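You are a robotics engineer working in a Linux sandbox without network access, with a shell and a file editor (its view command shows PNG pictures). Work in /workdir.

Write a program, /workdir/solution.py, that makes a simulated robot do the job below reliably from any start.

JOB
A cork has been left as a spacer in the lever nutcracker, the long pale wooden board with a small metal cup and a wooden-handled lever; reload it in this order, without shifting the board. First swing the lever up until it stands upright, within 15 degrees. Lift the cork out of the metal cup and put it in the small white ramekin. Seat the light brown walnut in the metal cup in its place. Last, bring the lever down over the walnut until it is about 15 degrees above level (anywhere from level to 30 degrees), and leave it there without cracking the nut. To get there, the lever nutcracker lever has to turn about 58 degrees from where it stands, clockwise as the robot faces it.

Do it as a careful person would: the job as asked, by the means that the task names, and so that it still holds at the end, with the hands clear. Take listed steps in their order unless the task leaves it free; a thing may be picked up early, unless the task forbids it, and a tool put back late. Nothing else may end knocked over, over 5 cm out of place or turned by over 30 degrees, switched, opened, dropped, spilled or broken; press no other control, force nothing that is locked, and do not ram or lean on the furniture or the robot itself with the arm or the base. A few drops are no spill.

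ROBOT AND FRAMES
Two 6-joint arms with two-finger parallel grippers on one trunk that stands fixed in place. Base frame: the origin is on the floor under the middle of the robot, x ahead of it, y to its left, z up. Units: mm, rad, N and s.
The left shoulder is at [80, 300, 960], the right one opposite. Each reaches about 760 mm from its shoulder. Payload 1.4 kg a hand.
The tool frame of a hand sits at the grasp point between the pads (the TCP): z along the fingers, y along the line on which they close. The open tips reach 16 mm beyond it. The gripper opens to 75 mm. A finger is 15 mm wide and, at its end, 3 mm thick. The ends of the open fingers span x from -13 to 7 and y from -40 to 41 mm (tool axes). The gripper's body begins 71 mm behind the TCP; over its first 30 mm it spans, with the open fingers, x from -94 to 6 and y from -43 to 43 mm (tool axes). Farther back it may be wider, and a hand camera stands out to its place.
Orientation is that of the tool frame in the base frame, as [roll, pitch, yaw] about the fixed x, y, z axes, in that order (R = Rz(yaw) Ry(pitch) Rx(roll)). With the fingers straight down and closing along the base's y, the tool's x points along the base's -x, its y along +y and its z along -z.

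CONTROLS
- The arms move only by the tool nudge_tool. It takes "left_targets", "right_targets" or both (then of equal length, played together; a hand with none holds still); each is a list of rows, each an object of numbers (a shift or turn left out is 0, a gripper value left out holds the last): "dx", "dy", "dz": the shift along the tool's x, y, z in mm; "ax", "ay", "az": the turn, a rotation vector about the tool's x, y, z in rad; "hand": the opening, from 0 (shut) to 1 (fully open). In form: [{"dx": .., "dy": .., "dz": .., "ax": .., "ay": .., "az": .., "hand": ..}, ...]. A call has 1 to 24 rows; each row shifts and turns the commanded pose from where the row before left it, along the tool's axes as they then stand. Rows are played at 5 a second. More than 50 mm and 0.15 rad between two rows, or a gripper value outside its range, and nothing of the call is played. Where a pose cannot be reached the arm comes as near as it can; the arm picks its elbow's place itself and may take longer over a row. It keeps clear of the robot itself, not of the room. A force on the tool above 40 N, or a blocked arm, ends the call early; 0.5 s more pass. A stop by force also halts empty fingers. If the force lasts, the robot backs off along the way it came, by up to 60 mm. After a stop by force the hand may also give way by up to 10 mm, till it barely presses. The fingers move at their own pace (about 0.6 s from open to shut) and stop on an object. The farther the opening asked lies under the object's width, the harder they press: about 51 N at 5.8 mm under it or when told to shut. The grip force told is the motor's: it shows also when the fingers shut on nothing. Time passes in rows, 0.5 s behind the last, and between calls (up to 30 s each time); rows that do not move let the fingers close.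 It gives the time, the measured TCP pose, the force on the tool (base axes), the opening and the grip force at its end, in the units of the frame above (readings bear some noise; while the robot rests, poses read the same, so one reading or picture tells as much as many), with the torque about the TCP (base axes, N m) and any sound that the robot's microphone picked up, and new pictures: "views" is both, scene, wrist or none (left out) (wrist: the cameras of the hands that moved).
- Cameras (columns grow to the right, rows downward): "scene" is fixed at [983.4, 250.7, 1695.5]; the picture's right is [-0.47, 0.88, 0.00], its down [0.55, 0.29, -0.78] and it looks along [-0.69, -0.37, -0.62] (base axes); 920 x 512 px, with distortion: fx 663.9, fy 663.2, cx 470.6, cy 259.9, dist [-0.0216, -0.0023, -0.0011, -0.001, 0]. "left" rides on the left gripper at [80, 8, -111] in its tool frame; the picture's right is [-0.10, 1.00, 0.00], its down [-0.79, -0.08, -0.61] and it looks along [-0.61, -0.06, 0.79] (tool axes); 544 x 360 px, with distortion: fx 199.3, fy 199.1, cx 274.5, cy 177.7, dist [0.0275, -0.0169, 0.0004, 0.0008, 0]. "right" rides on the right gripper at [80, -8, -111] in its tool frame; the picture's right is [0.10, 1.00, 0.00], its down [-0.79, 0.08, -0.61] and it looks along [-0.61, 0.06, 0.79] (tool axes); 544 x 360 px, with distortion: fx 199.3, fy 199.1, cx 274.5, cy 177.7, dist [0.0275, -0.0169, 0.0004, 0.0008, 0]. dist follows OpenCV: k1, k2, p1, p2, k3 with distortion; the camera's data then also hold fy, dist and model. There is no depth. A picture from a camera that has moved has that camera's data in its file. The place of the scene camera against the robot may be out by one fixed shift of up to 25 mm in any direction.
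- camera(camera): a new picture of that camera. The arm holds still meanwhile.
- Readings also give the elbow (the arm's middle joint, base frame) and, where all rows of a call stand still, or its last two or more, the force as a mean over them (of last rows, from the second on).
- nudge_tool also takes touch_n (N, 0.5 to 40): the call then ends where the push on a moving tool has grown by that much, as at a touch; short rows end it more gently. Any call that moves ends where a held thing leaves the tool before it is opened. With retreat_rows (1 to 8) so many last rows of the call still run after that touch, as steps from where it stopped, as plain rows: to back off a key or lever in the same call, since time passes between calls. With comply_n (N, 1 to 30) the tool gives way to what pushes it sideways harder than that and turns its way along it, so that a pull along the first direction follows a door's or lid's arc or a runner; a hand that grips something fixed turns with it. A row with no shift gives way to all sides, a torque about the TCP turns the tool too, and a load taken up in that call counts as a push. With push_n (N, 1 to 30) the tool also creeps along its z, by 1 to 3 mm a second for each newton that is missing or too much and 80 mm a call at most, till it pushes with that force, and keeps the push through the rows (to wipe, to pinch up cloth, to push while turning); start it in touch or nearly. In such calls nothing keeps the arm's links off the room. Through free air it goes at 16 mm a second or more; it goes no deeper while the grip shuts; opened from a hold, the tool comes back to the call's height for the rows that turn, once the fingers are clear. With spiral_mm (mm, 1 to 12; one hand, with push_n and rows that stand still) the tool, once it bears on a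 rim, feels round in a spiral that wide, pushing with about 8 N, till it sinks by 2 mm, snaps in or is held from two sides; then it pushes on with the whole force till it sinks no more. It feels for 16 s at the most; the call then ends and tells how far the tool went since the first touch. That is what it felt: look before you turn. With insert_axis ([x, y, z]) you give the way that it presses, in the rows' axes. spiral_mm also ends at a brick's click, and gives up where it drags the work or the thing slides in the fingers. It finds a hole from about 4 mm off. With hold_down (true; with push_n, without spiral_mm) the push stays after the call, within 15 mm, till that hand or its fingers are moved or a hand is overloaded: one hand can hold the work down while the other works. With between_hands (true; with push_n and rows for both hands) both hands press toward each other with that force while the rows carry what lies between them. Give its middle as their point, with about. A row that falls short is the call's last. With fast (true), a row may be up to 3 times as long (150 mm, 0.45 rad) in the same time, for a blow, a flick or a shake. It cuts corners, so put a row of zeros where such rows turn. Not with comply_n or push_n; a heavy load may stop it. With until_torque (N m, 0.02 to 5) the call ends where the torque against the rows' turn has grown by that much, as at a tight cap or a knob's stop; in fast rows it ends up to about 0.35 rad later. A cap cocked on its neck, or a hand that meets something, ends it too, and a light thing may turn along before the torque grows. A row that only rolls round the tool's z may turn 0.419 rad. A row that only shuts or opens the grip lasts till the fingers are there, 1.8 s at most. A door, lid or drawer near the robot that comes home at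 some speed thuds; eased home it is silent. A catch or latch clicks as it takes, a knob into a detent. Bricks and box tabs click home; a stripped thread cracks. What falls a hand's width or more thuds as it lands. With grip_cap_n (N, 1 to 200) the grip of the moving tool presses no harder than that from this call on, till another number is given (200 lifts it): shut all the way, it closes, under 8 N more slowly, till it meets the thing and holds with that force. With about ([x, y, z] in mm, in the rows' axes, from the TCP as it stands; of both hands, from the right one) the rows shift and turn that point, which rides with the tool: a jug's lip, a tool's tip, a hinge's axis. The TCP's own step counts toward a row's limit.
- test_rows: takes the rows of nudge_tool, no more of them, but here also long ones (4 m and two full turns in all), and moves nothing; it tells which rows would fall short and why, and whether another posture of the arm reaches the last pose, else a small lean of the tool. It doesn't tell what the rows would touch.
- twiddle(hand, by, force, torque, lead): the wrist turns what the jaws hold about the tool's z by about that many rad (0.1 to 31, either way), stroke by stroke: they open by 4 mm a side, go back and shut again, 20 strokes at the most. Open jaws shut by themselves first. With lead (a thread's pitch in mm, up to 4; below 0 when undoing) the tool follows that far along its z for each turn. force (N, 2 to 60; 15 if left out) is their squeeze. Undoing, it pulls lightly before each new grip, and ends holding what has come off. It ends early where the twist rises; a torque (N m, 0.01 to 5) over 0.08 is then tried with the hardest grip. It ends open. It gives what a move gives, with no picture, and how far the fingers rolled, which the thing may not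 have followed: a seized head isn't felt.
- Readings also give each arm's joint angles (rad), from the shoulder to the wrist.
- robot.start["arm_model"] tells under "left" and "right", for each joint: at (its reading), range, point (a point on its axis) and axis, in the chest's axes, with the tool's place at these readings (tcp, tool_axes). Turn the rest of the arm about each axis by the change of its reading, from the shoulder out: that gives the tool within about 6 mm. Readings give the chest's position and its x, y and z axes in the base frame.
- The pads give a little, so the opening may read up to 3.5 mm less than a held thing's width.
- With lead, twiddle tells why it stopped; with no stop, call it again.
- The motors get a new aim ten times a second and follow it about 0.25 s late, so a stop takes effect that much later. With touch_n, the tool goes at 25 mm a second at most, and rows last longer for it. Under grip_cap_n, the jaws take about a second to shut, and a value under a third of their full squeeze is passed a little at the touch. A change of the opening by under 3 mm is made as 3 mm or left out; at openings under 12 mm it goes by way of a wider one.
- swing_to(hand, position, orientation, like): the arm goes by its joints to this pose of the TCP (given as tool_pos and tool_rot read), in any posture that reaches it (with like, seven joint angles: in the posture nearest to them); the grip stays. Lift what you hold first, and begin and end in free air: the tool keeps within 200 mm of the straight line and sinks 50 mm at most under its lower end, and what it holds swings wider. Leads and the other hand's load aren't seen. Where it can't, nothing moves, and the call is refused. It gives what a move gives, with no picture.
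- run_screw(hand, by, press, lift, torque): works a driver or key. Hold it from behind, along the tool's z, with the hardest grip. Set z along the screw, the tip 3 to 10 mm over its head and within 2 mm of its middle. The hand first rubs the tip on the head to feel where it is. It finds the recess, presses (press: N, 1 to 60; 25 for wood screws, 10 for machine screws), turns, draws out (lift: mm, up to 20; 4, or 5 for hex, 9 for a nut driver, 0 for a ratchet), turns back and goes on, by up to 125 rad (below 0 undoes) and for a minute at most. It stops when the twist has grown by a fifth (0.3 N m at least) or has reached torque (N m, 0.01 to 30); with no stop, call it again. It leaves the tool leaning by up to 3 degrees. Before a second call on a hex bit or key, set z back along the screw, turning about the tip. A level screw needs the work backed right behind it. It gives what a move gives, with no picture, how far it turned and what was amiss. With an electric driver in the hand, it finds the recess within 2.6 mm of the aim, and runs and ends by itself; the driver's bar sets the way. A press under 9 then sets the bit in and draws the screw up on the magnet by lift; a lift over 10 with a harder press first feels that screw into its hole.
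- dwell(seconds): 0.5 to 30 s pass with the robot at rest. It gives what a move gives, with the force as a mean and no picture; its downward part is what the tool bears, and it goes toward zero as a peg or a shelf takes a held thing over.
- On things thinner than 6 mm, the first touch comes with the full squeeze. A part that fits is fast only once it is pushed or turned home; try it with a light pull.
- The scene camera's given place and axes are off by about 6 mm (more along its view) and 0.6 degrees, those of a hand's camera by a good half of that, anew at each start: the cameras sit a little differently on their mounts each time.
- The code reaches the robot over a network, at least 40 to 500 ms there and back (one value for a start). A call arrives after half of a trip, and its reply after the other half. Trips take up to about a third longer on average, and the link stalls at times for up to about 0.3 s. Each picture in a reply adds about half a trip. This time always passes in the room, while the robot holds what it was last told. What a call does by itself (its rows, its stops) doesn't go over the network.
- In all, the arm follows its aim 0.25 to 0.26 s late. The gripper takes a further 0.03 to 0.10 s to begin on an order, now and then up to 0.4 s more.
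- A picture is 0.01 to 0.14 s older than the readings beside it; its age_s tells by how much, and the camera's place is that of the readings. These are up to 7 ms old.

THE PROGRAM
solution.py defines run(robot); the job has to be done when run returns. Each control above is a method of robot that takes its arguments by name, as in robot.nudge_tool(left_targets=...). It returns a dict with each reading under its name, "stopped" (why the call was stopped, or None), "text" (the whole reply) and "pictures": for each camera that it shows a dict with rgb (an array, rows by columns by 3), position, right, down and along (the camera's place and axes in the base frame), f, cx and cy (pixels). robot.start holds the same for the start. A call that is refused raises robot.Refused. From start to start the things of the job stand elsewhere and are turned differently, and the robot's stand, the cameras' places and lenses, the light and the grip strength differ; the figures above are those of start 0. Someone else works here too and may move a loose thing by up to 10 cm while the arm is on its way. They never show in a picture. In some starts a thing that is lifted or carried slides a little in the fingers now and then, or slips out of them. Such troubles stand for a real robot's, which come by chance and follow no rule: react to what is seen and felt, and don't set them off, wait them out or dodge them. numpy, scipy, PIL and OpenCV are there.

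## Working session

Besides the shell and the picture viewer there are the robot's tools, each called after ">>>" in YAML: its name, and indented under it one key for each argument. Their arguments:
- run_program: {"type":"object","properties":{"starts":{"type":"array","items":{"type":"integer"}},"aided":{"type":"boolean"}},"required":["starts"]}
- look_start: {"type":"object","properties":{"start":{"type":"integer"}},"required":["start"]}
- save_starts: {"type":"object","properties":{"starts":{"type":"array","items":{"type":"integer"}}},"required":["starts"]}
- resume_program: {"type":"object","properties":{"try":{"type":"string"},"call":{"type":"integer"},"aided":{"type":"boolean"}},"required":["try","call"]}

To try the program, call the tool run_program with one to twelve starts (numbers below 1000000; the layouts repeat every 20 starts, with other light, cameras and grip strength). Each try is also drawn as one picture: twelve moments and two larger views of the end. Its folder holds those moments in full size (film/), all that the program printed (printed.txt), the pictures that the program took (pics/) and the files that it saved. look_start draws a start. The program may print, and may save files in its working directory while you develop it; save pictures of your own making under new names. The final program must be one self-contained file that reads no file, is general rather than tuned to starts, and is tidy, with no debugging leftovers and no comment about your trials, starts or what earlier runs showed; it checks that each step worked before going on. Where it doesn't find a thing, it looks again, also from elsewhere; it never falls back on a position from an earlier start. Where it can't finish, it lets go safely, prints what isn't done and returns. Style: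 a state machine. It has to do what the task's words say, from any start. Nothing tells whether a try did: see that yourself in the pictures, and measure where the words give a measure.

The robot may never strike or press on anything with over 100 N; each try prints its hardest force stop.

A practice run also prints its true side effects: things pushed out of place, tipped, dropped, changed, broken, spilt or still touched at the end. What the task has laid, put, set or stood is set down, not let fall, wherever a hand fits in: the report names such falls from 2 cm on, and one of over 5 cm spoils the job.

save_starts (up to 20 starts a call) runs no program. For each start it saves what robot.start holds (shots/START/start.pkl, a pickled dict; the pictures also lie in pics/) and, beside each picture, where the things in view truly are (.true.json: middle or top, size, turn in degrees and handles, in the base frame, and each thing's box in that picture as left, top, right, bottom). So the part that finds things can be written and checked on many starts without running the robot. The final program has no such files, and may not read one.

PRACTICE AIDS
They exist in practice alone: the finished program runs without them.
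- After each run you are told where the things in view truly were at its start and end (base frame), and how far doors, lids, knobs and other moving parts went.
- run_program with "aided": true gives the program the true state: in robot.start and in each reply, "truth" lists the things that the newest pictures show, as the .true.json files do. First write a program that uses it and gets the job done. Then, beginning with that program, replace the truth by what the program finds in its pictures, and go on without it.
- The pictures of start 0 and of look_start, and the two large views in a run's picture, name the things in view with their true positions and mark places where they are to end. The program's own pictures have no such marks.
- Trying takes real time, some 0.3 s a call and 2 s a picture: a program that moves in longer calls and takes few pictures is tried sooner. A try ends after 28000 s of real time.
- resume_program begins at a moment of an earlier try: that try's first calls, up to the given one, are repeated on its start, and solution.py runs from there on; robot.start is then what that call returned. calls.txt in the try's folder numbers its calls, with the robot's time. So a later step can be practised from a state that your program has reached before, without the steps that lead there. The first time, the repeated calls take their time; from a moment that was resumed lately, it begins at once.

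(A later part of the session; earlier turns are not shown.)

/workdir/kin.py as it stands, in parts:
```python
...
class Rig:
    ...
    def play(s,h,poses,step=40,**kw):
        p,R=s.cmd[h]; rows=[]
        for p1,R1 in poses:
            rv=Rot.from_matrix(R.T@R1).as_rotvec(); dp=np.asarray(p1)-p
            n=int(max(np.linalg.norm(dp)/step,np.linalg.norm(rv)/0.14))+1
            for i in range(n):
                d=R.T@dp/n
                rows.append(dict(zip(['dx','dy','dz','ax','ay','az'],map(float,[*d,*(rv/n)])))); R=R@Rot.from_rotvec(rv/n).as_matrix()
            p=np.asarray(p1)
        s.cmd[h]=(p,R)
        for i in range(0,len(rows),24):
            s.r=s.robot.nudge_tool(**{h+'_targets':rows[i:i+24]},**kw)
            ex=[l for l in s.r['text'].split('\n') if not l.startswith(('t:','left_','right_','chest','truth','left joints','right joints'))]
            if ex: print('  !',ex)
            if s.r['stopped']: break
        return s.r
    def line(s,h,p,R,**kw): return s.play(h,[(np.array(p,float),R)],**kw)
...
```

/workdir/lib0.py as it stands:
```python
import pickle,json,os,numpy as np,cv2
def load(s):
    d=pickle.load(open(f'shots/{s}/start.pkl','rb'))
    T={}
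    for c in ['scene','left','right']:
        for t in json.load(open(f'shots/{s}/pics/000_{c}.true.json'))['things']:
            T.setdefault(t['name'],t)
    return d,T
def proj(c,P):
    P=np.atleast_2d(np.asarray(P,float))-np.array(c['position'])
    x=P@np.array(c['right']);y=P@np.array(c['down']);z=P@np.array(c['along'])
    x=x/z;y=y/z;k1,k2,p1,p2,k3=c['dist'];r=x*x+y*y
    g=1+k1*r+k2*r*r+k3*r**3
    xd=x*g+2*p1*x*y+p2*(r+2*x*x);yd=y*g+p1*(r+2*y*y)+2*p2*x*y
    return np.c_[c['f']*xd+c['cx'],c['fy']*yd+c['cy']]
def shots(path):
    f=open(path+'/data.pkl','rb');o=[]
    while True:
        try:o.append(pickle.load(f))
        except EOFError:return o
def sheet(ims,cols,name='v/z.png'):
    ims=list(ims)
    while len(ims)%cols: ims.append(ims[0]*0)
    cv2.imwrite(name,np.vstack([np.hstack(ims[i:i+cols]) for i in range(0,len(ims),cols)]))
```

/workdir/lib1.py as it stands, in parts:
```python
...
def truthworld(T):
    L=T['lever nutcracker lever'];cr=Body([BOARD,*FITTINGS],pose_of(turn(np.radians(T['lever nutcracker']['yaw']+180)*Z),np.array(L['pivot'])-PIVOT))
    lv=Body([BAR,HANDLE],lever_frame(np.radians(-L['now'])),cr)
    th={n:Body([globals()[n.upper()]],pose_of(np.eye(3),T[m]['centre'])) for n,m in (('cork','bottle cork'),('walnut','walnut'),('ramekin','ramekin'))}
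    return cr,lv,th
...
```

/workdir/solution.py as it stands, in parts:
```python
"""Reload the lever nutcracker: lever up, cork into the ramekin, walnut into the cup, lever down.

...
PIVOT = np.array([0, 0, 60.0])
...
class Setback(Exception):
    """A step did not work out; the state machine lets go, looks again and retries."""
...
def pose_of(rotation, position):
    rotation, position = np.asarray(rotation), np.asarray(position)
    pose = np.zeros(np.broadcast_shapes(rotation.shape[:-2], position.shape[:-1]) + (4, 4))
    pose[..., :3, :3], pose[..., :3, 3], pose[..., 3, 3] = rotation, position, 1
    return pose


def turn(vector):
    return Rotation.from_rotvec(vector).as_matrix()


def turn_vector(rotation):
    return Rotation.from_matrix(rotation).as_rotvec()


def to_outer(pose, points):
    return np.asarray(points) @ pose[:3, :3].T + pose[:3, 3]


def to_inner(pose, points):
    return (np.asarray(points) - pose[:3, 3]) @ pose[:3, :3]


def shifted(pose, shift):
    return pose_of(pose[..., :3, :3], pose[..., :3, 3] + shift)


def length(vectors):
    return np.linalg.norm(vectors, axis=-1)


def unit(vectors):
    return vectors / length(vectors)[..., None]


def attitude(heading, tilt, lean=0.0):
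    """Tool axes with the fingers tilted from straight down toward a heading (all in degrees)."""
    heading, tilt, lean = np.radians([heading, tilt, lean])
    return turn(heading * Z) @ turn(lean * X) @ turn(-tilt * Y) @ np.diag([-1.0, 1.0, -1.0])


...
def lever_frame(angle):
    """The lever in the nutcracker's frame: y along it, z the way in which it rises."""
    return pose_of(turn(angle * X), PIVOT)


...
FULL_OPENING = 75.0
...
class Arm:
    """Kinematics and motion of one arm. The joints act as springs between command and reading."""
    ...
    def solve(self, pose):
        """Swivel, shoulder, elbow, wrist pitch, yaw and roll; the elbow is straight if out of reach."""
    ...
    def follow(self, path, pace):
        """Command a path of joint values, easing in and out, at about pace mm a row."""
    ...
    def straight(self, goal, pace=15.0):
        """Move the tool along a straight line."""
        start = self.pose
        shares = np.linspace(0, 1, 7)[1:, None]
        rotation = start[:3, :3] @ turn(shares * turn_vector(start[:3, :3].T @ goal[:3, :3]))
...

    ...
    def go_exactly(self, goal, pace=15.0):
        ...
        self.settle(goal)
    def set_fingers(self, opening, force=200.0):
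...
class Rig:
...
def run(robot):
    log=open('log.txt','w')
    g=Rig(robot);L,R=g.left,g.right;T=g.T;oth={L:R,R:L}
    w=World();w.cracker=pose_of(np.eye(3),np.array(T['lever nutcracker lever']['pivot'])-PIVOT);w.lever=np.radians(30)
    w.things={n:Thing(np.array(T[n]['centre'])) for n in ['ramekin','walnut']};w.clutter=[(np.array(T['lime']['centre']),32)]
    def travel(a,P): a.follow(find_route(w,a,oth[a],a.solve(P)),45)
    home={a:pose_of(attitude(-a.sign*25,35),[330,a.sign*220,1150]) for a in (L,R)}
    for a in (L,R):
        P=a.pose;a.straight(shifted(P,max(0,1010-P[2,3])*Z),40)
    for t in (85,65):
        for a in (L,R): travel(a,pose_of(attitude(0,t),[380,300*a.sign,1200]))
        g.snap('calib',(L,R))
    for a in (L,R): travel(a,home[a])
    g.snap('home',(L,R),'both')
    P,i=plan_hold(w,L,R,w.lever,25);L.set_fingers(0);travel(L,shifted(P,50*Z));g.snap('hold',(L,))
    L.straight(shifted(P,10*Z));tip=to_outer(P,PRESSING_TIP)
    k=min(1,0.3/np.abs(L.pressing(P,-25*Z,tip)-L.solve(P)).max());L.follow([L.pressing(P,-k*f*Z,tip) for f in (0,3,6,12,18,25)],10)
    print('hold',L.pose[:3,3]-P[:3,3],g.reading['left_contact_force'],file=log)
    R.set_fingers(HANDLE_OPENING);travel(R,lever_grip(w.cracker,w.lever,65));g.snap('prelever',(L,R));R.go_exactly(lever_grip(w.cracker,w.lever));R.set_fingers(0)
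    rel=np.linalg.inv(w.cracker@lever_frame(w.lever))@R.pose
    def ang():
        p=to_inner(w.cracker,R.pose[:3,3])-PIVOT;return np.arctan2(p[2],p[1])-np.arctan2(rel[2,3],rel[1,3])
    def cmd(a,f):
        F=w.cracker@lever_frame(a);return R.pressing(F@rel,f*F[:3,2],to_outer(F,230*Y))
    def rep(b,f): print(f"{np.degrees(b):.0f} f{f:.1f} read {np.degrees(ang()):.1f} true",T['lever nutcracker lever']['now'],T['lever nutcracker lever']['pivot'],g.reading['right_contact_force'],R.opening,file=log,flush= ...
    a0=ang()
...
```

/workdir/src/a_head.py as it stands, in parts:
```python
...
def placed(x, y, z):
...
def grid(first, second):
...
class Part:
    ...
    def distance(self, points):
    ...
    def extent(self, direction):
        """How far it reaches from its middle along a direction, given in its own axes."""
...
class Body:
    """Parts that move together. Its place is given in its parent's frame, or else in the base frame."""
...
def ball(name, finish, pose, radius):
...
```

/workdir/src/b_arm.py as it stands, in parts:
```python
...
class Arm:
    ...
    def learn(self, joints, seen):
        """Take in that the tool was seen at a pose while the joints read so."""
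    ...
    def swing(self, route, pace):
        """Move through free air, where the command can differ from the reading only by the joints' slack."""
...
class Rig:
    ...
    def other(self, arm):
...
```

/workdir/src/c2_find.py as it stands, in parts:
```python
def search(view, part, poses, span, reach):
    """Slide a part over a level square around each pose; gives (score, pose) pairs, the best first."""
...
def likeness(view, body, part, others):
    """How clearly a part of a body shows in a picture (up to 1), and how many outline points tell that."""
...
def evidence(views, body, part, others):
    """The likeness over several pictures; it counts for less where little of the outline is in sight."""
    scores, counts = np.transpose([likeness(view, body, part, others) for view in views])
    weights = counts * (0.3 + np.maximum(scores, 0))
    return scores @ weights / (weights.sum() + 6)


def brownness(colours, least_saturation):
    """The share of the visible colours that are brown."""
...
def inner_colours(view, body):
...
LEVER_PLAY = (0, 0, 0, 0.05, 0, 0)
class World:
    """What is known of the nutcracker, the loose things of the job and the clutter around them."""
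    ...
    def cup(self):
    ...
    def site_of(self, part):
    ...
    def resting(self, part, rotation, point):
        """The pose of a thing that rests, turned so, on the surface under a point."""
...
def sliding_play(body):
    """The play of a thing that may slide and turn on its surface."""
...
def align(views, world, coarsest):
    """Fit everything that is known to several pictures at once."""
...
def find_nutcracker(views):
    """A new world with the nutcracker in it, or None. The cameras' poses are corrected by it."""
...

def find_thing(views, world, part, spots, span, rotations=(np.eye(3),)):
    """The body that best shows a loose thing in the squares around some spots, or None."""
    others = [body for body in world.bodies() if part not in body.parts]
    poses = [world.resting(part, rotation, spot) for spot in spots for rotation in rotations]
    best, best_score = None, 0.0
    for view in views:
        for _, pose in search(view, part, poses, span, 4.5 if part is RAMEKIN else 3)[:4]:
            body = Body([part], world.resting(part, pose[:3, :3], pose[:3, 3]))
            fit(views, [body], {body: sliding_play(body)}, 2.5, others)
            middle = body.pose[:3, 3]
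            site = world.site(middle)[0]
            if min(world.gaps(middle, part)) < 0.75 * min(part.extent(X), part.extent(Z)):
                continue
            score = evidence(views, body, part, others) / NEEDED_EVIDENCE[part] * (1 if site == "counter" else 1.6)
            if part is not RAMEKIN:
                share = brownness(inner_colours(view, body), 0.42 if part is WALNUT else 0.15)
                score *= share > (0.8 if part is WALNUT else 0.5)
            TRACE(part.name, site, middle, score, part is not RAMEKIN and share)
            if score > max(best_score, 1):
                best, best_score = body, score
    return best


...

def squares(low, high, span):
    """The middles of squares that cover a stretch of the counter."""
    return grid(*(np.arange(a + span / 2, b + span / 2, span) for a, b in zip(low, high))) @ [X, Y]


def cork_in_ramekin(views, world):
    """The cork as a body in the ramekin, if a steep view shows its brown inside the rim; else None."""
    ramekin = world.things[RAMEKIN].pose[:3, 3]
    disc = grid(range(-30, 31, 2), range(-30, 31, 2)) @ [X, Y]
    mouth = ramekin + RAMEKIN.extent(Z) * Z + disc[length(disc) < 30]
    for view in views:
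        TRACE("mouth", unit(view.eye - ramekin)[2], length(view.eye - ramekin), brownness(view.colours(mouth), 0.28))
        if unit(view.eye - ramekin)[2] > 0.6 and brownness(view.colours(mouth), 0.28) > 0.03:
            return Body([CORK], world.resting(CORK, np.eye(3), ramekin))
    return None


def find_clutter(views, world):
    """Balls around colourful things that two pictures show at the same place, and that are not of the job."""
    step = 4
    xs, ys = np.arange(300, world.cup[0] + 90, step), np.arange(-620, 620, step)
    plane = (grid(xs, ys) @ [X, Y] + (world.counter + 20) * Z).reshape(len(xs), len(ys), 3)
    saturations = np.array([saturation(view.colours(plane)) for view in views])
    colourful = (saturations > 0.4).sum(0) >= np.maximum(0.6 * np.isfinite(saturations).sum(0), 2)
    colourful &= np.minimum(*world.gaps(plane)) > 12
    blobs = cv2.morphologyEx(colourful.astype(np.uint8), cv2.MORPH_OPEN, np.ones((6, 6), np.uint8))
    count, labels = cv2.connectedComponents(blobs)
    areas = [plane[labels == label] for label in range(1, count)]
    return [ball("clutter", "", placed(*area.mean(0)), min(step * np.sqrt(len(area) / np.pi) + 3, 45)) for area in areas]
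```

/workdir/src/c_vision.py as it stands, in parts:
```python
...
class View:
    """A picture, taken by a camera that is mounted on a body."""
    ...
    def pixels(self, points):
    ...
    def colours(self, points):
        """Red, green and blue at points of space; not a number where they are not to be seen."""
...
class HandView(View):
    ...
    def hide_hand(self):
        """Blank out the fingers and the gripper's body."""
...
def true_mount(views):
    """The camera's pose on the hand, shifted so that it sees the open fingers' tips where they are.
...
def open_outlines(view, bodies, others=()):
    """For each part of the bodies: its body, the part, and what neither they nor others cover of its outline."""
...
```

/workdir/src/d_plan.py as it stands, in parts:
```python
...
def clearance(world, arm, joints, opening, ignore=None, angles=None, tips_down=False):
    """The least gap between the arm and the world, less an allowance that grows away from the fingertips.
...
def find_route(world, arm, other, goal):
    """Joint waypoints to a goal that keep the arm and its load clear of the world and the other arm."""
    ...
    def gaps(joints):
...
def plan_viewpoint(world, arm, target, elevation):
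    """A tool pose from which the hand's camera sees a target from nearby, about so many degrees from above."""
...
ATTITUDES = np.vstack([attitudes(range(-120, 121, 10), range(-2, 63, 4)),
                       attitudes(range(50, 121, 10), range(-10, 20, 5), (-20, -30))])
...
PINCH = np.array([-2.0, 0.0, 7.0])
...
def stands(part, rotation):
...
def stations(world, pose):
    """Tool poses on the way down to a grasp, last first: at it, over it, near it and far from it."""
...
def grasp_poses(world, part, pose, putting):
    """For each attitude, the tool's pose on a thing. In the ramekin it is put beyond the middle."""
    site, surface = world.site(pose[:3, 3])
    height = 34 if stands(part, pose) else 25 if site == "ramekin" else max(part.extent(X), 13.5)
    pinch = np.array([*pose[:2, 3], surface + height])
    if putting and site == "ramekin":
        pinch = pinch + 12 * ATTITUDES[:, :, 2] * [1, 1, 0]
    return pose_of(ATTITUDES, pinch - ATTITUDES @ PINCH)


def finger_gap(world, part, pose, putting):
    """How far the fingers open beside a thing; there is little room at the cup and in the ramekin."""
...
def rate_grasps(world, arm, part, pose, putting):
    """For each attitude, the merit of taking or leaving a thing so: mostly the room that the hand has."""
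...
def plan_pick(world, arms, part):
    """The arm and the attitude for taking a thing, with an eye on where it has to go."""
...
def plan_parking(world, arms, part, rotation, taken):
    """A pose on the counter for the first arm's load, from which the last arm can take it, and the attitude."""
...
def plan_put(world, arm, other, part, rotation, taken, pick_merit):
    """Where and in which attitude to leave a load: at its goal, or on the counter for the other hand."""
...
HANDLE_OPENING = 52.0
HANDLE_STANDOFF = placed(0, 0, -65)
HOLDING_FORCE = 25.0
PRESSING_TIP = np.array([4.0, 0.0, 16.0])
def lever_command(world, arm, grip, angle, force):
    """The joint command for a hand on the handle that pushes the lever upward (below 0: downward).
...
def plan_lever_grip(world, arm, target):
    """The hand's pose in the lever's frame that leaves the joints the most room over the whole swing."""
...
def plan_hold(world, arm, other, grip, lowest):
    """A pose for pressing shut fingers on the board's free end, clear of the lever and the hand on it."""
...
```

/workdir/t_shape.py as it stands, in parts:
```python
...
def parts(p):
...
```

```bash
cd /workdir && python - <<'E'
s=open('src/c2_find.py').read()
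i=s.index('def find_thing');j=s.index('def find_clutter')
s=s[:i]+'''def squares(low, high, span):
    """The middles of squares that cover a level rectangle."""
    return grid(*(np.arange(a + span / 2, b + span / 2, span) for a, b in zip(low, high))) @ [X, Y]


NEEDED_EVIDENCE = {RAMEKIN: 0.55, WALNUT: 0.68, CORK: 0.5}
NEEDED_BROWN = {WALNUT: (0.42, 0.8), CORK: (0.15, 0.5)}


def best_match(views, world, part, poses, span):
    """The body that best shows a loose thing in the squares around some poses, or None."""
    others = [body for body in world.bodies() if part not in body.parts]

    def can_rest(pose):
        rested = world.resting(part, pose[:3, :3], pose[:3, 3])[:3, 3]
        room = min(world.gaps(rested, part))
        return abs(rested[2] - pose[2, 3]) < 8 and room > 0.75 * min(part.extent(X), part.extent(Z))

    def has_colour(view, body):
        if part not in NEEDED_BROWN:
            return True
        least_saturation, share = NEEDED_BROWN[part]
        TRACE2("brown", brownness(inner_colours(view, body), least_saturation))
        return brownness(inner_colours(view, body), least_saturation) > share

    best, best_score = None, 0.0
    for view in views:
        guesses = (pose for _, pose in search(view, part, poses, span, 4.5 if part is RAMEKIN else 3) if can_rest(pose))
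        for pose in itertools.islice(guesses, 3):
            body = Body([part], world.resting(part, pose[:3, :3], pose[:3, 3]))
            fit(views, [body], {body: sliding_play(body)}, 2.5, others)
            score = evidence(views, body, part, others)
            needed = NEEDED_EVIDENCE[part] * (1 if world.site(body.pose[:3, 3])[0] == "counter" else 0.6)
            TRACE2(part.name, world.site(body.pose[:3, 3])[0], body.pose[:3, 3], score)
            if score > max(best_score, needed) and can_rest(body.pose) and has_colour(view, body):
                best, best_score = body, score
        if best_score > 0.85:
            break
    TRACE("match", part.name, best and best.pose[:3, 3], best_score)
    return best


def find_thing(views, world, part, expected=None, radius=np.inf):
    """Look for a loose thing at the pose where it is expected, then on the counter and the board around."""
    if expected is not None:
        found = best_match(views, world, part, [expected], 18)
        if found:
            return found
    spots = squares([300, -540], [world.cup[0] + 110, 540], 60) + world.counter * Z
    if part is not RAMEKIN:
        spots = np.vstack([spots, to_outer(world.cracker.pose, squares([-60, -30], [60, 265], 60) + BOARD_TOP * Z)])
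    if expected is not None:
        spots = spots[length(spots - expected[:3, 3]) < radius]
    rotations = [np.eye(3)]
    if part is CORK:
        rotations += [turn(heading * Z) @ turn(np.pi / 2 * Y) for heading in np.radians(range(0, 180, 30))]
    return best_match(views, world, part, [pose_of(rotation, spot + part.extent(rotation[2]) * Z)
                                           for spot in spots for rotation in rotations], 60)


def cork_in_ramekin(view, world):
    """The cork as a body in the ramekin, if a view from above shows its brown inside the rim; else None."""
    ramekin = world.things[RAMEKIN].pose[:3, 3]
    disc = grid(range(-32, 33, 2), range(-32, 33, 2)) @ [X, Y]
    mouth = ramekin + RAMEKIN.extent(Z) * Z + disc[length(disc) < 33]
    TRACE("mouth", unit(view.eye - ramekin)[2], length(view.eye - ramekin), brownness(view.colours(mouth), 0.28))
    if brownness(view.colours(mouth), 0.28) > 0.03:
        return Body([CORK], world.resting(CORK, np.eye(3), ramekin))
    return None


'''+s[j:]
open('src/c2_find.py','w').write(s)
s=open('src/d_plan.py').read()
s=s.replace('else 25 if site == "ramekin"','else 20 if site == "ramekin"')
open('src/d_plan.py','w').write(s)
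E
cat > src/e_states.py <<'E'
# ---------------------------------------------------------------- the state machine

LEVER_UP, LEVER_DOWN = np.radians([94, 16])
UP_RANGE, DOWN_RANGE = np.radians([[84, 103], [7, 23]])
GRIP_FORCE = 25.0
GRIP_WIDTHS = {CORK: (14, 44), WALNUT: (23, 38), HANDLE: (17, 28)}
MOST_SETBACKS, MOST_STEPS = 10, 70

# Stances of the left hand, mirrored for the right one: heading and tilt in degrees, and the TCP's place.
CALIBRATION_STANCES = [(0, 85, 380, 300, 1200), (-10, 75, 380, 280, 1200), (12, 95, 370, 320, 1230)]
SURVEY_STANCES = [[(-15, 30, 320, 250, 1160), (-25, 55, 370, 230, 1200)],
                  [(15, 40, 380, 330, 1200), (-45, 45, 400, 130, 1250)]]
REST_STANCE = (10, 45, 330, 360, 1150)


def stance_pose(arm, stance):
    heading, tilt, x, y, z = stance
    return pose_of(attitude(arm.sign * heading, tilt), [x, arm.sign * y, z])


class State(enum.Enum):
    PREPARE = enum.auto()
    SURVEY = enum.auto()
    RAISE_LEVER = enum.auto()
    PICK = enum.auto()
    PUT = enum.auto()
    LOWER_LEVER = enum.auto()
    RECOVER = enum.auto()
    GIVE_UP = enum.auto()
    END = enum.auto()


@dataclass
class Carry:
    """A thing on its way: the arm, how the thing was turned, and the attitude and merit of its grasp."""
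    arm: Arm
    part: Part
    rotation: np.ndarray
    taken: int
    merit: float


class Job:
    """Each state does one step, checks it, and names the next state from what has been seen."""

    def __init__(self, robot):
        self.rig = Rig(robot)
        self.world = None
        self.carry = None
        self.cork_untouched = True

    def run(self):
        handlers = {State.PREPARE: self.prepare, State.SURVEY: self.survey, State.RAISE_LEVER: self.raise_lever,
                    State.PICK: self.pick, State.PUT: self.put, State.LOWER_LEVER: self.lower_lever,
                    State.RECOVER: self.recover, State.GIVE_UP: self.give_up}
        state, setbacks, steps = State.PREPARE, 0, 0
        while state is not State.END:
            steps += 1
            if setbacks > MOST_SETBACKS or steps > MOST_STEPS:
                state = State.GIVE_UP
            TRACE("=====", state.name)
            try:
                state = handlers[state]()
            except Setback as setback:
                print(f"{state.name}: {setback}")
                TRACE("SETBACK", setback)
                state, setbacks = State.RECOVER, setbacks + 1

    def next_part(self):
        """The loose thing that has to be moved next, if any."""
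        if self.world.site_of(CORK) != "ramekin":
            return CORK
        return WALNUT if self.world.site_of(WALNUT) != "cup" else None

    def lever_within(self, limits):
        return limits[0] < self.world.angle < limits[1]

    def next_state(self):
        if self.next_part():
            return State.PICK if self.lever_within(UP_RANGE) else State.RAISE_LEVER
        return State.END if self.lever_within(DOWN_RANGE) else State.LOWER_LEVER

    # ------------------------------------------------------------ states

    def prepare(self):
        """Bring the hands up over the counter, and find how each camera sits on its hand."""
        for arm in self.rig.arms:
            arm.straight(shifted(arm.pose, max(USUAL_COUNTER_HEIGHT + 100 - arm.pose[2, 3], 0) * Z), 40)
            arm.set_fingers(FULL_OPENING)
            arm.mount = None
        looks = []
        for stance in CALIBRATION_STANCES:
            self.take_stance(stance)
            looks.append(self.rig.look(self.rig.arms))
        for arm, views in zip(self.rig.arms, zip(*looks)):
            mount = true_mount(views)
            TRACE("mount", mount[:3, 3] - views[0].mount[:3, 3])
            arm.mount = mount if length(mount[:3, 3] - views[0].mount[:3, 3]) < 16 else views[0].mount
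        return State.SURVEY

    def survey(self):
        """Find everything afresh; what is missing is looked for again from other places."""
        views, missing = [], ["nutcracker"]
        for stances in SURVEY_STANCES:
            for stance in stances:
                self.take_stance(stance)
                views += self.look(self.rig.arms, scene=stance is stances[0])
            world = find_nutcracker(views)
            if world:
                self.world = world
                self.find_things(views)
                missing = [part.name for part in (RAMEKIN, CORK, WALNUT) if part not in world.things]
            if not missing:
                return self.next_state()
        raise Setback("could not find the " + " and the ".join(missing))

    def raise_lever(self):
        self.move_lever(LEVER_UP)
        return self.next_state()

    def lower_lever(self):
        self.move_lever(LEVER_DOWN)
        return State.SURVEY

    def pick(self):
        world, part = self.world, self.next_part()
        pose = world.things[part].pose
        arm, choice, merit = plan_pick(world, self.rig.arms, part)
        self.rest(self.rig.other(arm))
        arm.set_fingers(finger_gap(world, part, pose, False))
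        grasp = self.approach(arm, grasp_poses(world, part, pose, False)[choice], part)
        if grasp is None:
            return State.PICK
        at, over, near, _ = stations(world, grasp)
        self.cork_untouched &= part is not CORK
        arm.go_exactly(over)
        arm.go_exactly(at, 6)
        TRACE3("at", arm, at)
        arm.set_fingers(0, GRIP_FORCE)
        TRACE3("gripped", arm, at)
        pose = world.things.pop(part).pose
        self.check_grip(arm, part)
        arm.load = held_body(arm, part, pose)
        self.carry = Carry(arm, part, pose[:3, :3], choice, merit)
        arm.straight(shifted(over, 6 * Z), 6)
        arm.straight(shifted(near, 6 * Z))
        self.check_grip(arm, part)
        return State.PUT

    def put(self):
        world, carry = self.world, self.carry
        arm, part = carry.arm, carry.part
        pose, choice = plan_put(world, arm, self.rig.other(arm), part, carry.rotation, carry.taken, carry.merit)
        pose = self.set_down(pose, choice)
        if pose is None:
            return State.PUT
        world.things[part] = Body([part], pose)
        if world.site_of(part) == "ramekin":
            if not self.look_into_ramekin():
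                raise Setback("the cork is not to be seen in the ramekin")
        else:
            self.observe(arm, part)
        return self.next_state()

    def recover(self):
        self.let_go()
        return State.SURVEY if all(arm.mount is not None for arm in self.rig.arms) else State.PREPARE

    def give_up(self):
        for step in (self.let_go, *(functools.partial(self.rest, arm) for arm in self.rig.arms)):
            try:
                step()
            except Setback as setback:
                print(f"While letting go: {setback}")
        world = self.world
        goals = {"the cork in the ramekin": world and world.site_of(CORK) == "ramekin",
                 "the walnut in the cup": world and world.site_of(WALNUT) == "cup",
                 "the lever down over the walnut": world and not self.next_part() and self.lever_within(DOWN_RANGE)}
        undone = [goal for goal, done in goals.items() if not done] or ["the last check"]
        print("Could not finish. Not done, or not seen to be done: " + "; ".join(undone) + ".")
        return State.END

    # ------------------------------------------------------------ moving about

    def travel(self, arm, pose):
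        arm.local_error = np.eye(4)
        goal = arm.solve(pose)
        route = find_route(self.world, arm, self.rig.other(arm), goal) if self.world else [goal]
        arm.swing(route, 28 if arm.load else 42)

    def take_stance(self, stance):
        """Bring both hands into a stance, first the one that reaches out farther."""
        for arm in sorted(self.rig.arms, key=lambda arm: -length(arm.pose[:3, 3] - arm.base)):
            self.travel(arm, stance_pose(arm, stance))

    def rest(self, arm):
        pose = stance_pose(arm, REST_STANCE)
        if length(pose[:3, 3] - arm.pose[:3, 3]) > 40:
            self.travel(arm, pose)

    def approach(self, arm, grasp, watched):
        """Come near a tool pose, looking twice on the way.

        Gives that pose as the watched thing now stands, or None if it stands so that a new plan is needed.
        """
        def watched_pose():
            return self.world.things[watched].pose if watched else np.eye(4)

        planned = watched_pose()
        shift = np.zeros(3)
        for station, move in ((3, self.travel), (2, Arm.go_exactly)):
            move(arm, shifted(stations(self.world, grasp)[station], shift))
            self.observe(arm, watched)
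            shift = (watched_pose() - planned)[:3, 3]
            if length(shift) > 14 or abs(watched_pose()[:3, 2] @ planned[:3, 2]) < 0.93:
                return None
        return shifted(grasp, shift)

    # ------------------------------------------------------------ looking

    def look(self, arms, scene=False):
        views = self.rig.look(arms, scene)
        for view in views[:len(arms)]:
            view.hide_hand()
        return views

    def observe(self, arm, watched=None):
        """Take a picture to learn the hand's true pose, the lever's angle and where a watched thing is."""
        world = self.world
        view, = self.look([arm])
        bodies, plays = [world.cracker, world.lever], {view.carrier: view.play, world.lever: LEVER_PLAY}
        if arm.load:
            self.check_grip(arm, arm.load.parts[0])
            arm.load.parent = view.carrier
            bodies.append(arm.load)
            plays[arm.load] = LOAD_PLAY
        places = {body: body.place for body in plays}
        for coarsest in (9, 20, 3):
            for body, place in places.items():
                body.place = place
            fit([view], bodies, plays, coarsest, world.bodies())
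            score, count = likeness(view, world.cracker, BOARD, bodies + world.bodies())
            TRACE("board", arm.side, score, count, view.carrier.place[:3, 3] - places[view.carrier][:3, 3], np.degrees(turn_vector(places[view.carrier][:3, :3].T @ view.carrier.place[:3, :3])), "lever", np.degrees(world.angle))
            if count < 30 or score > 0.6:
                break
        else:
            TRACE4([view], world, arm)
            raise Setback("the nutcracker is not where it was")
        if watched:
            thing = find_thing([view], world, watched, world.things[watched].pose, 150)
            if not thing:
                TRACE4([view], world, arm)
                raise Setback(f"the {watched.name} is not where it was")
            world.things[watched] = thing
            fit([view], bodies + [thing], {**plays, thing: sliding_play(thing)}, 2.5, world.bodies())
        arm.learn(view.joints, view.carrier.pose)
        TRACE4([view], world, arm)
        return view

    def go_and_see(self, target, elevation):
        """Bring the nearer hand to where it has a close view of a point; gives that arm."""
        for arm in sorted(self.rig.arms, key=lambda arm: length(target - arm.base)):
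            pose = plan_viewpoint(self.world, arm, target, elevation)
            if pose is not None:
                self.rest(self.rig.other(arm))
                self.travel(arm, pose)
                return arm
        raise Setback("no hand can come near enough to look")

    def look_into_ramekin(self):
        arm = self.go_and_see(self.world.things[RAMEKIN].pose[:3, 3], 60)
        return cork_in_ramekin(self.observe(arm, RAMEKIN), self.world)

    def find_things(self, views):
        """Fill a new world with the loose things and the clutter."""
        world = self.world

        def note(part, thing):
            if thing:
                world.things[part] = thing

        def in_cup(part):
            return world.resting(part, np.eye(3), world.cup)

        if self.cork_untouched:
            note(CORK, Body([CORK], np.linalg.inv(world.cracker.pose) @ in_cup(CORK), world.cracker))
        for part in (RAMEKIN, WALNUT):
            note(part, find_thing(views, world, part))
        align(views, world, 2)
        for view in views:
            if isinstance(view, HandView):
                view.arm.learn(view.joints, view.carrier.pose)
        world.clutter = find_clutter(views, world)
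        TRACE4(views, world, None)
        if CORK not in world.things and RAMEKIN in world.things:
            note(CORK, self.look_into_ramekin())
        missing = [part for part in (WALNUT, CORK) if part not in world.things]
        if missing:
            views = [self.observe(self.go_and_see(world.cup, 40))] + views
            world.clutter = []
            for part in missing:
                note(part, find_thing(views, world, part))
            world.clutter = find_clutter(views, world)
            TRACE4(views, world, None)

    # ------------------------------------------------------------ handling

    @staticmethod
    def holds(arm, part):
        return GRIP_WIDTHS[part][0] < arm.opening < GRIP_WIDTHS[part][1]

    def check_grip(self, arm, part):
        if not self.holds(arm, part):
            raise Setback(f"the {arm.side} hand does not hold the {part.name}")

    def set_down(self, pose, choice):
        """Leave the carried thing at a pose. Gives where it was left, or None if a new plan is needed."""
        world, arm, part = self.world, self.carry.arm, self.carry.part
        site, surface = world.site(pose[:3, 3])
        grasp = self.approach(arm, grasp_poses(world, part, pose, True)[choice], RAMEKIN if site == "ramekin" else None)
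        if grasp is None:
            return None
        hanging = grasp @ arm.load.place
        correction = (pose - hanging)[:3, 3] * (site == "cup")
        correction[2] = max(surface + part.extent(hanging[2, :3]) - hanging[2, 3], -5)
        at, over, near, far = stations(world, shifted(grasp, correction))
        TRACE("correction", correction, arm.load.place[:3, 3], hanging[:3, 2])
        arm.go_exactly(over)
        arm.go_exactly(shifted(at, 3 * Z), 6)
        arm.follow([arm.command + arm.solve(shifted(at, -3 * Z)) - arm.solve(shifted(at, 3 * Z))], 3)
        TRACE3("down", arm, at)
        self.check_grip(arm, part)
        left_at = arm.pose @ arm.load.place
        arm.set_fingers(max(finger_gap(world, part, pose, True), arm.opening + 8))
        arm.load = self.carry = None
        TRACE3("released", arm, at)
        arm.go_exactly(shifted(over, 4 * Z), 6)
        arm.follow(arm.solve(np.array([near, far])), 15)
        rotation = np.eye(3) if part is WALNUT or stands(part, left_at) else lying_like(left_at[:3, 2])
        return world.resting(part, rotation, left_at[:3, 3])

    def let_go(self):
        """Set down what is still held, stop pressing, open the fingers a little and draw the hands back."""
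        carry = self.carry
        if carry and self.holds(carry.arm, carry.part):
            self.set_down(*plan_parking(self.world, [carry.arm], carry.part, carry.rotation, carry.taken))
        self.carry = None
        for arm in (self.rig.right, self.rig.left):
            arm.load = None
            if self.world and clearance(self.world, arm, arm.joints, arm.opening) < 15:
                arm.follow([arm.joints], 12)
                on_lever = to_inner(self.world.lever.pose, arm.pose[:3, 3])
                if HANDLE.distance(on_lever) < 20:
                    arm.set_fingers(HANDLE_OPENING)
                    arm.straight(arm.pose @ HANDLE_STANDOFF)
                else:
                    arm.set_fingers(min(arm.opening + 6, FULL_OPENING))
                    arm.straight(shifted(arm.pose, 40 * Z))

    def move_lever(self, target):
        """The left hand holds the board down while the right one swings the lever by its handle."""
        world, (left, right) = self.world, self.rig.arms
        grip = plan_lever_grip(world, right, target)
        hold = plan_hold(world, left, right, grip, min(world.angle, target))
        tip = to_outer(hold, PRESSING_TIP)
        self.rest(right)
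        left.set_fingers(0)
        self.travel(left, shifted(hold, 50 * Z))
        self.observe(left)
        left.go_exactly(shifted(hold, 8 * Z))
        stretch = np.abs(left.pressing(hold, -HOLDING_FORCE * Z, tip) - left.solve(hold)).max()
        forces = np.linspace(0, HOLDING_FORCE * min(1, 0.29 / stretch), 6)
        pressing = [left.pressing(hold, -force * Z, tip) for force in forces]
        left.follow(pressing, 10)
        TRACE3("held", left, hold)
        if length(to_outer(left.pose, PRESSING_TIP) - tip) > 25:
            raise Setback("the left hand does not rest on the board")
        right.set_fingers(HANDLE_OPENING)
        self.travel(right, world.lever.pose @ grip @ HANDLE_STANDOFF)
        self.observe(right)
        right.go_exactly(world.lever.pose @ grip)
        right.set_fingers(0)
        self.check_grip(right, HANDLE)
        self.swing_lever(right, target)
        right.set_fingers(HANDLE_OPENING)
        right.straight(right.pose @ HANDLE_STANDOFF)
        left.follow(pressing[::-1], 12)
        left.straight(shifted(hold, 40 * Z))
        self.observe(left)

    def swing_lever(self, arm, target):
        """Push harder until the hinge gives, then go on in steps, with the push that keeps the lever in pace."""
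        world = self.world
        grip = np.linalg.inv(world.lever.pose) @ arm.pose
        way = np.sign(target - world.angle)
        aim, force = world.angle, 3.0

        def push(angles):
            try:
                arm.follow([lever_command(world, arm, grip, angle, way * force) for angle in angles], 10)
            finally:
                _, along, up = to_inner(world.cracker.pose, arm.pose[:3, 3]) - PIVOT
                world.lever.place = lever_frame(np.arctan2(up, along) - np.arctan2(grip[2, 3], grip[1, 3]))
            TRACE5(np.degrees(angles[-1]), force, np.degrees(world.angle), arm)
            self.check_grip(arm, HANDLE)

        while way * (world.angle - aim) < 0.06:
            force += 1.5
            if force > 28:
                raise Setback("the lever does not give way")
            push([aim])
        for _ in range(25):
            remaining = way * (target - world.angle)
            if remaining < 0.025:
                break
            before, aim = aim, world.angle + way * min(0.2, 0.6 * remaining + 0.01)
            push(np.linspace(before, aim, 4)[1:])
            force = np.clip(force + 20 * way * (aim - world.angle), 0, 28)
        force = 0.0
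        push([world.angle])


def run(robot):
    Job(robot).run()
E
cat >> src/c2_find.py <<'E'
LOAD_PLAY = (1.5, 0.7, 4, 0.01, 0.15, 0)


def held_body(arm, part, pose):
    """A thing as the fingers have closed on it, in the tool's frame.

    Its y lies along the closing line. Its z is the cork's axis, or else lies across the camera's line of sight.
    """
    place = np.linalg.inv(arm.pose) @ pose
    axis = place[:3, 2] if part is CORK else np.cross(Y, place[:3, 3] - arm.mount[:3, 3])
    axis = unit(axis * [1, 0, 1])
    return Body([part], pose_of(np.column_stack([np.cross(Y, axis), Y, axis]), place[:3, 3] * [1, 0, 1]))


def lying_like(axis):
    """The rotation of a cork that lies with its axis under the given one."""
    return turn(np.arctan2(axis[1], axis[0]) * Z) @ turn(np.pi / 2 * Y)


E
cat > dev.py <<'E'


import pickle as _pk, time as _time, traceback as _tb
np.set_printoptions(suppress=True, precision=1, linewidth=220)
_D = dict(n=0, T={}, job=None, log=None)
def _fmt(x):
    return f"{x:.2f}" if isinstance(x, (float, np.floating)) else str(x)
def TRACE(*a):
    if _D['log']: print(f"[{_D['job'].rig.reading['t']:.0f}]", *map(_fmt, a), file=_D['log'], flush=True)
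def TRACE2(*a):
    TRACE("    ..", *a)
_N = {'cork': 'bottle cork', 'walnut': 'walnut', 'ramekin': 'ramekin'}
def _tr():
    T = _D['T']
    return ' '.join(f"{n}={T[m]['centre']}/{T[m].get('tilt')}" for n, m in _N.items() if m in T and n != 'ramekin')
def TRACE3(tag, arm, goal):
    if DEV_PICS:
        v, = _D['job'].rig.look([arm]); _save(v, [], tag)
    TRACE(tag, arm.side, arm.pose[:3, 3] - goal[:3, 3], 'pinch', to_outer(arm.pose, PINCH), 'w', arm.opening, arm.rig.reading[arm.side + '_contact_force'], _tr())
def _save(v, bodies, tag=''):
    im = cv2.cvtColor(v.raw, cv2.COLOR_RGB2BGR)
    for b, p, P, N in open_outlines(v, bodies):
        for u in v.pixels(P): cv2.circle(im, tuple(int(x) for x in np.round(u)), 0, (255, 0, 255) if p.finish != 'metal' else (0, 255, 0), -1)
    _D['n'] += 1; name = f"{_D['n']:02d} t{_D['job'].rig.reading['t']:.0f} {getattr(getattr(v,'arm',None),'side','scene')} {tag}"
    im = cv2.resize(im, (544, 360)) if im.shape[1] != 544 else im[::-1, ::-1].copy()
    cv2.putText(im, name, (5, 15), 0, .5, (0, 0, 255)); cv2.imwrite(f"o{_D['n']:02d}.png", im)
def TRACE4(views, world, arm):
    for v in views: _save(v, world.bodies() + ([arm.load] if arm and arm.load else []) + [Body(world.clutter, np.eye(4))])
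    T = _D['T']; o = []
    if 'lever nutcracker lever' in T:
        L = T['lever nutcracker lever']; o += ['ERR pivot', to_outer(world.cracker.pose, PIVOT) - L['pivot'], 'lever', np.degrees(world.angle) + L['now']]
        for p, b in world.things.items():
            if _N[p.name] in T: o += [p.name, b.pose[:3, 3] - T[_N[p.name]]['centre']]
        if arm and arm.load: o += ['load', arm.load.pose[:3, 3] - T[_N[arm.load.parts[0].name]]['centre']]
    else:
        o += ['pivot', to_outer(world.cracker.pose, PIVOT), 'lever', np.degrees(world.angle)]
        for p, b in world.things.items(): o += [p.name, b.pose[:3, 3]]
    if not arm: o += ['yaw', np.degrees(turn_vector(world.cracker.pose[:3, :3])[2]), 'clutter', *[f"{c.pose[:3, 3]}r{c.rounding:.0f}" for c in world.clutter], *[np.degrees(a.offsets) for a in _D['job'].rig.arms]]
    TRACE(f"  o{_D['n']:02d}", *o)
def TRACE5(aim, f, ang, arm):
    L = _D['T'].get('lever nutcracker lever', {})
    TRACE2('lever aim', aim, 'f', f, 'read', ang, 'true', L.get('now'), L.get('pivot'), _D['T'].get('lever nutcracker', {}).get('yaw'), arm.rig.reading['right_contact_force'])
_vi = View.__init__
def _vinit(s, picture, *a):
    _vi(s, picture, *a); s.raw = np.array(picture['rgb'], np.uint8)
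View.__init__ = _vinit
_nu = Rig.nudge
def _nudge(s, **kw):
    r = _nu(s, **kw); _D['T'].update({t['name']: t for t in r.get('truth', [])}); _D['calls'] = _D.get('calls', 0) + 1
    extra = [l for l in r['text'].split('\n') if not l.startswith(('t:', 'left_', 'right_', 'chest', 'left joints', 'right joints'))]
    if extra: TRACE('REPLY', _D['calls'], extra)
    if r.get('pictures'):
        with open('data.pkl', 'ab') as f: _pk.dump((_D['calls'], dict(r), dict(_D['T']), {a.side: (a.pose, a.mount) for a in s.arms}), f)
    return r
Rig.nudge = _nudge
def run(robot):
    _D['log'] = open('log.txt', 'w'); _D['job'] = job = Job(robot); t0 = _time.time()
    _D['T'].update({t['name']: t for t in robot.start.get('truth', [])})
    try: job.run()
    except Exception: TRACE(_tb.format_exc()); raise
    finally: TRACE('real', _time.time() - t0, 'cpu', _time.process_time(), 'calls', _D.get('calls'))
E
cat > build.py <<'E'
import sys,re
src=''.join(open(f'src/{f}.py').read() for f in('a_head','b_arm','c_vision','c2_find','d_plan','e_states'))
mode=sys.argv[1]
if mode=='final': src=''.join(l for l in src.splitlines(True) if not re.match(r'\s*TRACE\d?\(',l))
else: src+=open('dev.py').read()+f"DEV_PICS = {mode=='pics'}\n"+''.join(open(f).read() for f in sys.argv[2:])
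open('solution.py','w').write(src);compile(src,'s','exec')
E
python build.py pics && wc -l solution.py && cat > t_plan.py <<'E'
import sys,time,warnings
from lib0 import load
import solution as S
from solution import *
S.TRACE=lambda *a:print('   ',*map(S._fmt,a)) if V else None
V=len(sys.argv)>1
class Rob:
    class Refused(Exception):pass
def desc(i):
    z=ATTITUDES[i][:,2];x=ATTITUDES[i][:,1];return f"h{np.degrees(np.arctan2(-x[0],x[1])):.0f}t{np.degrees(np.arccos(-z[2])):.0f}"+('L' if abs(x[2])>.1 else '')
def mkworld(s):
    d,T=load(s);r=Rob();r.start=d;g=Rig(r);w=World(placed(*(np.array(T['lever nutcracker']['centre'])-[0,118,35])));w.lever.place=lever_frame(np.radians(94))
    for p in(RAMEKIN,WALNUT): w.things[p]=Body([p],w.resting(p,np.eye(3),np.array(T[p.name]['centre'])))
    w.things[CORK]=Body([CORK],w.resting(CORK,np.eye(3),w.cup));w.clutter=[ball('c','',placed(*(w.cracker.pose[:3,3]+[-40,-254,20])),32)]
    return g,w
def story(g,w):
    o=[]
    for part in(CORK,WALNUT):
        for n in range(3):
            a,c,m=plan_pick(w,g.arms,part);w.things.pop(part);pose,c2=plan_put(w,a,g.other(a),part,np.eye(3),c,m)
            m2=rate_grasps(w,a,part,pose,True)[c2];w.things[part]=Body([part],pose);o.append(f"{a.side[0]}:{desc(c)} {m:.0f}>{w.site_of(part)[:3]} {desc(c2)} {m2:.0f}"+(f" {(pose[:2,3]-w.cup[:2]).round()}" if w.site_of(part)=='counter' else ''))
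            if w.site_of(part)!='counter':break
        o.append('|')
    return o
if __name__=='__main__':
  for s in ([int(x) for x in sys.argv[1:]] or [x for x in range(20) if x!=5]):
    t=time.time()
    try: g,w=mkworld(s)
    except KeyError as e: print(s,'no',e);continue
    try: print(s,w.cup[:2].round(),*story(g,w),f'{time.time()-t:.0f}s')
    except Setback as e: print(s,w.cup[:2],'SETBACK',e)
E
python t_plan.py
```

```text
1560 solution.py
0 [ 560. -203.] r:h-30t58 3>ram h50t54 5 | r:h20t10 16>cup h90t30L 13 | 1s
1 [560.  -8.] l:h-70t50 6>ram h-0t50 5 | l:h-30t22 15>cup h80t30L 7 | 1s
2 [ 560. -108.] l:h-70t58 3>ram h-0t54 5 | r:h-0t14 15>cup h90t30L 13 | 1s
3 [ 510. -156.] l:h-70t58 5>ram h-10t54 5 | r:h50t20L 14>cup h90t30L 13 | 1s
4 [ 560. -106.] l:h-70t58 4>ram h-10t54 5 | r:h-0t10 16>cup h90t30L 13 | 1s
6 [ 560. -231.] r:h-30t58 3>ram h40t58 2 | r:h10t10 16>cup h90t30L 13 | 1s
7 [ 560. -156.] l:h-30t62 3>ram h-20t54 5 | r:h20t14 15>cup h90t30L 13 | 1s
8 [ 560. -191.] r:h-30t58 3>ram h40t58 1 | r:h50t50 6>cup h90t30L 13 | 1s
9 [560.  -8.] l:h-70t50 6>ram h-0t50 5 | l:h50t30L 13>cup h80t30L 7 | 1s
10 [ 560. -147.] r:h-30t58 3>ram h40t54 5 | r:h-10t10 16>cup h90t30L 13 | 1s
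11 no 'lever nutcracker'
12 [ 560. -142.] r:h-30t54 3>ram h50t54 3 | r:h-0t10 16>cup h90t30L 13 | 1s
13 [ 560. -172.] l:h-40t62 1>ram h-10t54 5 | r:h-0t10 16>cup h90t30L 13 | 1s
14 [510.  -8.] l:h-80t42 9>ram h10t42 7 | r:h30t14 15>cup h90t30L 12 | 1s
15 [560. -40.] l:h-70t54 6>ram h-0t54 5 | r:h10t14 15>cup h90t30L 10 | 1s
16 [560.  -8.] l:h-70t50 6>ram h-0t50 5 | l:h-40t22 15>cup h80t30L 7 | 1s
17 [ 660. -156.] r:h-30t62 3>cou h30t54 13 [-105.  146.] l:h-30t38 16>ram h-10t34 9 | r:h-0t22 15>cup h-30t58 -3 | 1s
18 [ 510. -115.] l:h-70t50 6>ram h-10t50 5 | r:h30t14 15>cup h90t30L 13 | 1s
19 [560.  36.] l:h-70t46 6>ram h-10t46 6 | l:h50t22L 13>cup h90t22L 9 | 1s
```

```bash
cd /workdir && wc -l src/*.py dev.py && cat > sh.py <<'E'
import sys,glob,cv2
from lib0 import sheet
d=sorted(glob.glob(f'runs/*_start{sys.argv[1]}'))[-1] if '/' not in sys.argv[1] else sys.argv[1]
ids=[]
for a in sys.argv[2:]:
    ids+=list(range(int(a.split('-')[0]),int(a.split('-')[-1])+1))
ims=[cv2.imread(f) for i in ids for f in glob.glob(f'{d}/o{i:02d}.png')]
sheet(ims,min(3,len(ims)))
E
cat > lg <<'E'
#!/bin/bash
cat $(ls -d /workdir/runs/*_start$1 | tail -1)/log.txt
E
chmod +x lg
```

```text
  166 src/a_head.py
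  236 src/b_arm.py
  247 src/c2_find.py
  175 src/c_vision.py
  250 src/d_plan.py
  424 src/e_states.py
   61 dev.py
 1559 total
```

>>> run_program:
  starts: [2]
  aided: true

```text
start 2: the program ran to its end; ended at 390 s after 215 calls; force stops 0; side effects: none; picture: runs/010_start2/film.png
truly, at the start (base frame, mm): lever nutcracker lever middle [560.0, -14.0, 1046.0], turned to -30.0 degrees (shut -95.0, open 6.0); bottle cork middle [560.0, -108.0, 955.0], turned 90.0 degrees; ramekin middle [579.0, 296.0, 933.0], turned -114.0 degrees; walnut middle [498.0, -267.0, 924.0], turned 19.0 degrees; nutcracker cup top [560.0, -108.0, 935.0], turned 180.0 degrees; lime middle [520.0, -400.0, 933.0], turned 90.0 degrees; bench cloth middle [498.0, 522.0, 911.0], its own corners [[607.0, 429.0, 911.0], [592.0, 626.0, 911.0], [394.0, 612.0, 911.0], [409.0, 415.0, 911.0]], 100% lying open; top baking drawer middle [587.0, 350.0, 781.0], slid to 0.0 (shut 0.0, open 430.0); lever nutcracker middle [560.0, -28.0, 945.0], turned 180.0 degrees; third baking drawer middle [586.0, 350.0, 636.0], slid to 0.0 (shut 0.0, open 430.0); kitchen scale tare button middle [684.0, 295.0, 929.0], slid to -0.0 (shut 0.0, open 2.0); bowl cupboard left door middle [390.0, -201.0, 511.0], turned to 0.0 degrees (shut 0.0, open 95.0); juice glass middle [690.0, -410.0, 953.0], turned 90.0 degrees
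truly, at the end (base frame, mm): lever nutcracker lever middle [560.0, -2.0, 1015.0], turned to -17.5 degrees (shut -95.0, open 6.0); bottle cork middle [559.0, 298.0, 934.0], turned 139.0 degrees; ramekin middle [579.0, 296.0, 933.0], turned -114.0 degrees; walnut middle [561.0, -110.0, 949.0], turned 113.0 degrees; nutcracker cup top [559.0, -109.0, 935.0], turned 180.0 degrees; kitchen scale tare button middle [684.0, 295.0, 929.0], slid to -0.0 (shut 0.0, open 2.0); bench cloth middle [498.0, 522.0, 911.0], its own corners [[607.0, 429.0, 911.0], [592.0, 626.0, 911.0], [394.0, 612.0, 911.0], [409.0, 415.0, 911.0]], 100% lying open; top baking drawer middle [587.0, 350.0, 781.0], slid to 0.0 (shut 0.0, open 430.0); kitchen scale middle [770.0, 350.0, 919.0], turned -90.0 degrees; lime middle [520.0, -400.0, 933.0], turned 90.0 degrees; coffee mill drawer middle [778.0, 130.0, 950.0], turned -90.0 degrees; hand coffee mill middle [800.0, 130.0, 995.0], turned -90.0 degrees; lever nutcracker middle [560.0, -29.0, 945.0], turned 180.0 degrees; hand coffee mill crank middle [801.0, 60.0, 1108.0], turned to -0.0 degrees (shut 0.0, open 360.0); juice glass middle [690.0, -410.0, 953.0], turned 90.0 degrees; third baking drawer middle [586.0, 350.0, 636.0], slid to 0.0 (shut 0.0, open 430.0)
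truly, parts that move: lever nutcracker lever turns from -95 (shut) to 6 (open) degrees: -30 at the start, -95 to -17.5 on the way, -17.5 at the end; top baking drawer slides from 0 (shut) to 430 (open) mm: 0 at the start, 0 to 0 on the way, 0 at the end; third baking drawer slides from 0 (shut) to 430 (open) mm: 0 at the start, 0 to 0 on the way, 0 at the end; kitchen scale tare button slides from 0 (shut) to 2 (open) mm: -0 at the start, -0 to -0 on the way, -0 at the end; bowl cupboard left door turns from 0 (shut) to 95 (open) degrees: 0 at the start, 0 to 0 on the way, 0 at the end; hand coffee mill crank turns from 0 (shut) to 360 (open) degrees: -0 at the start, -0 to -0 on the way, -0 at the end; stand mixer beater turns from 0 (shut) to 180 (open) degrees: 0 at the start, 0 to 0 on the way, 0 at the end
PUT: the ramekin is not where it was
```

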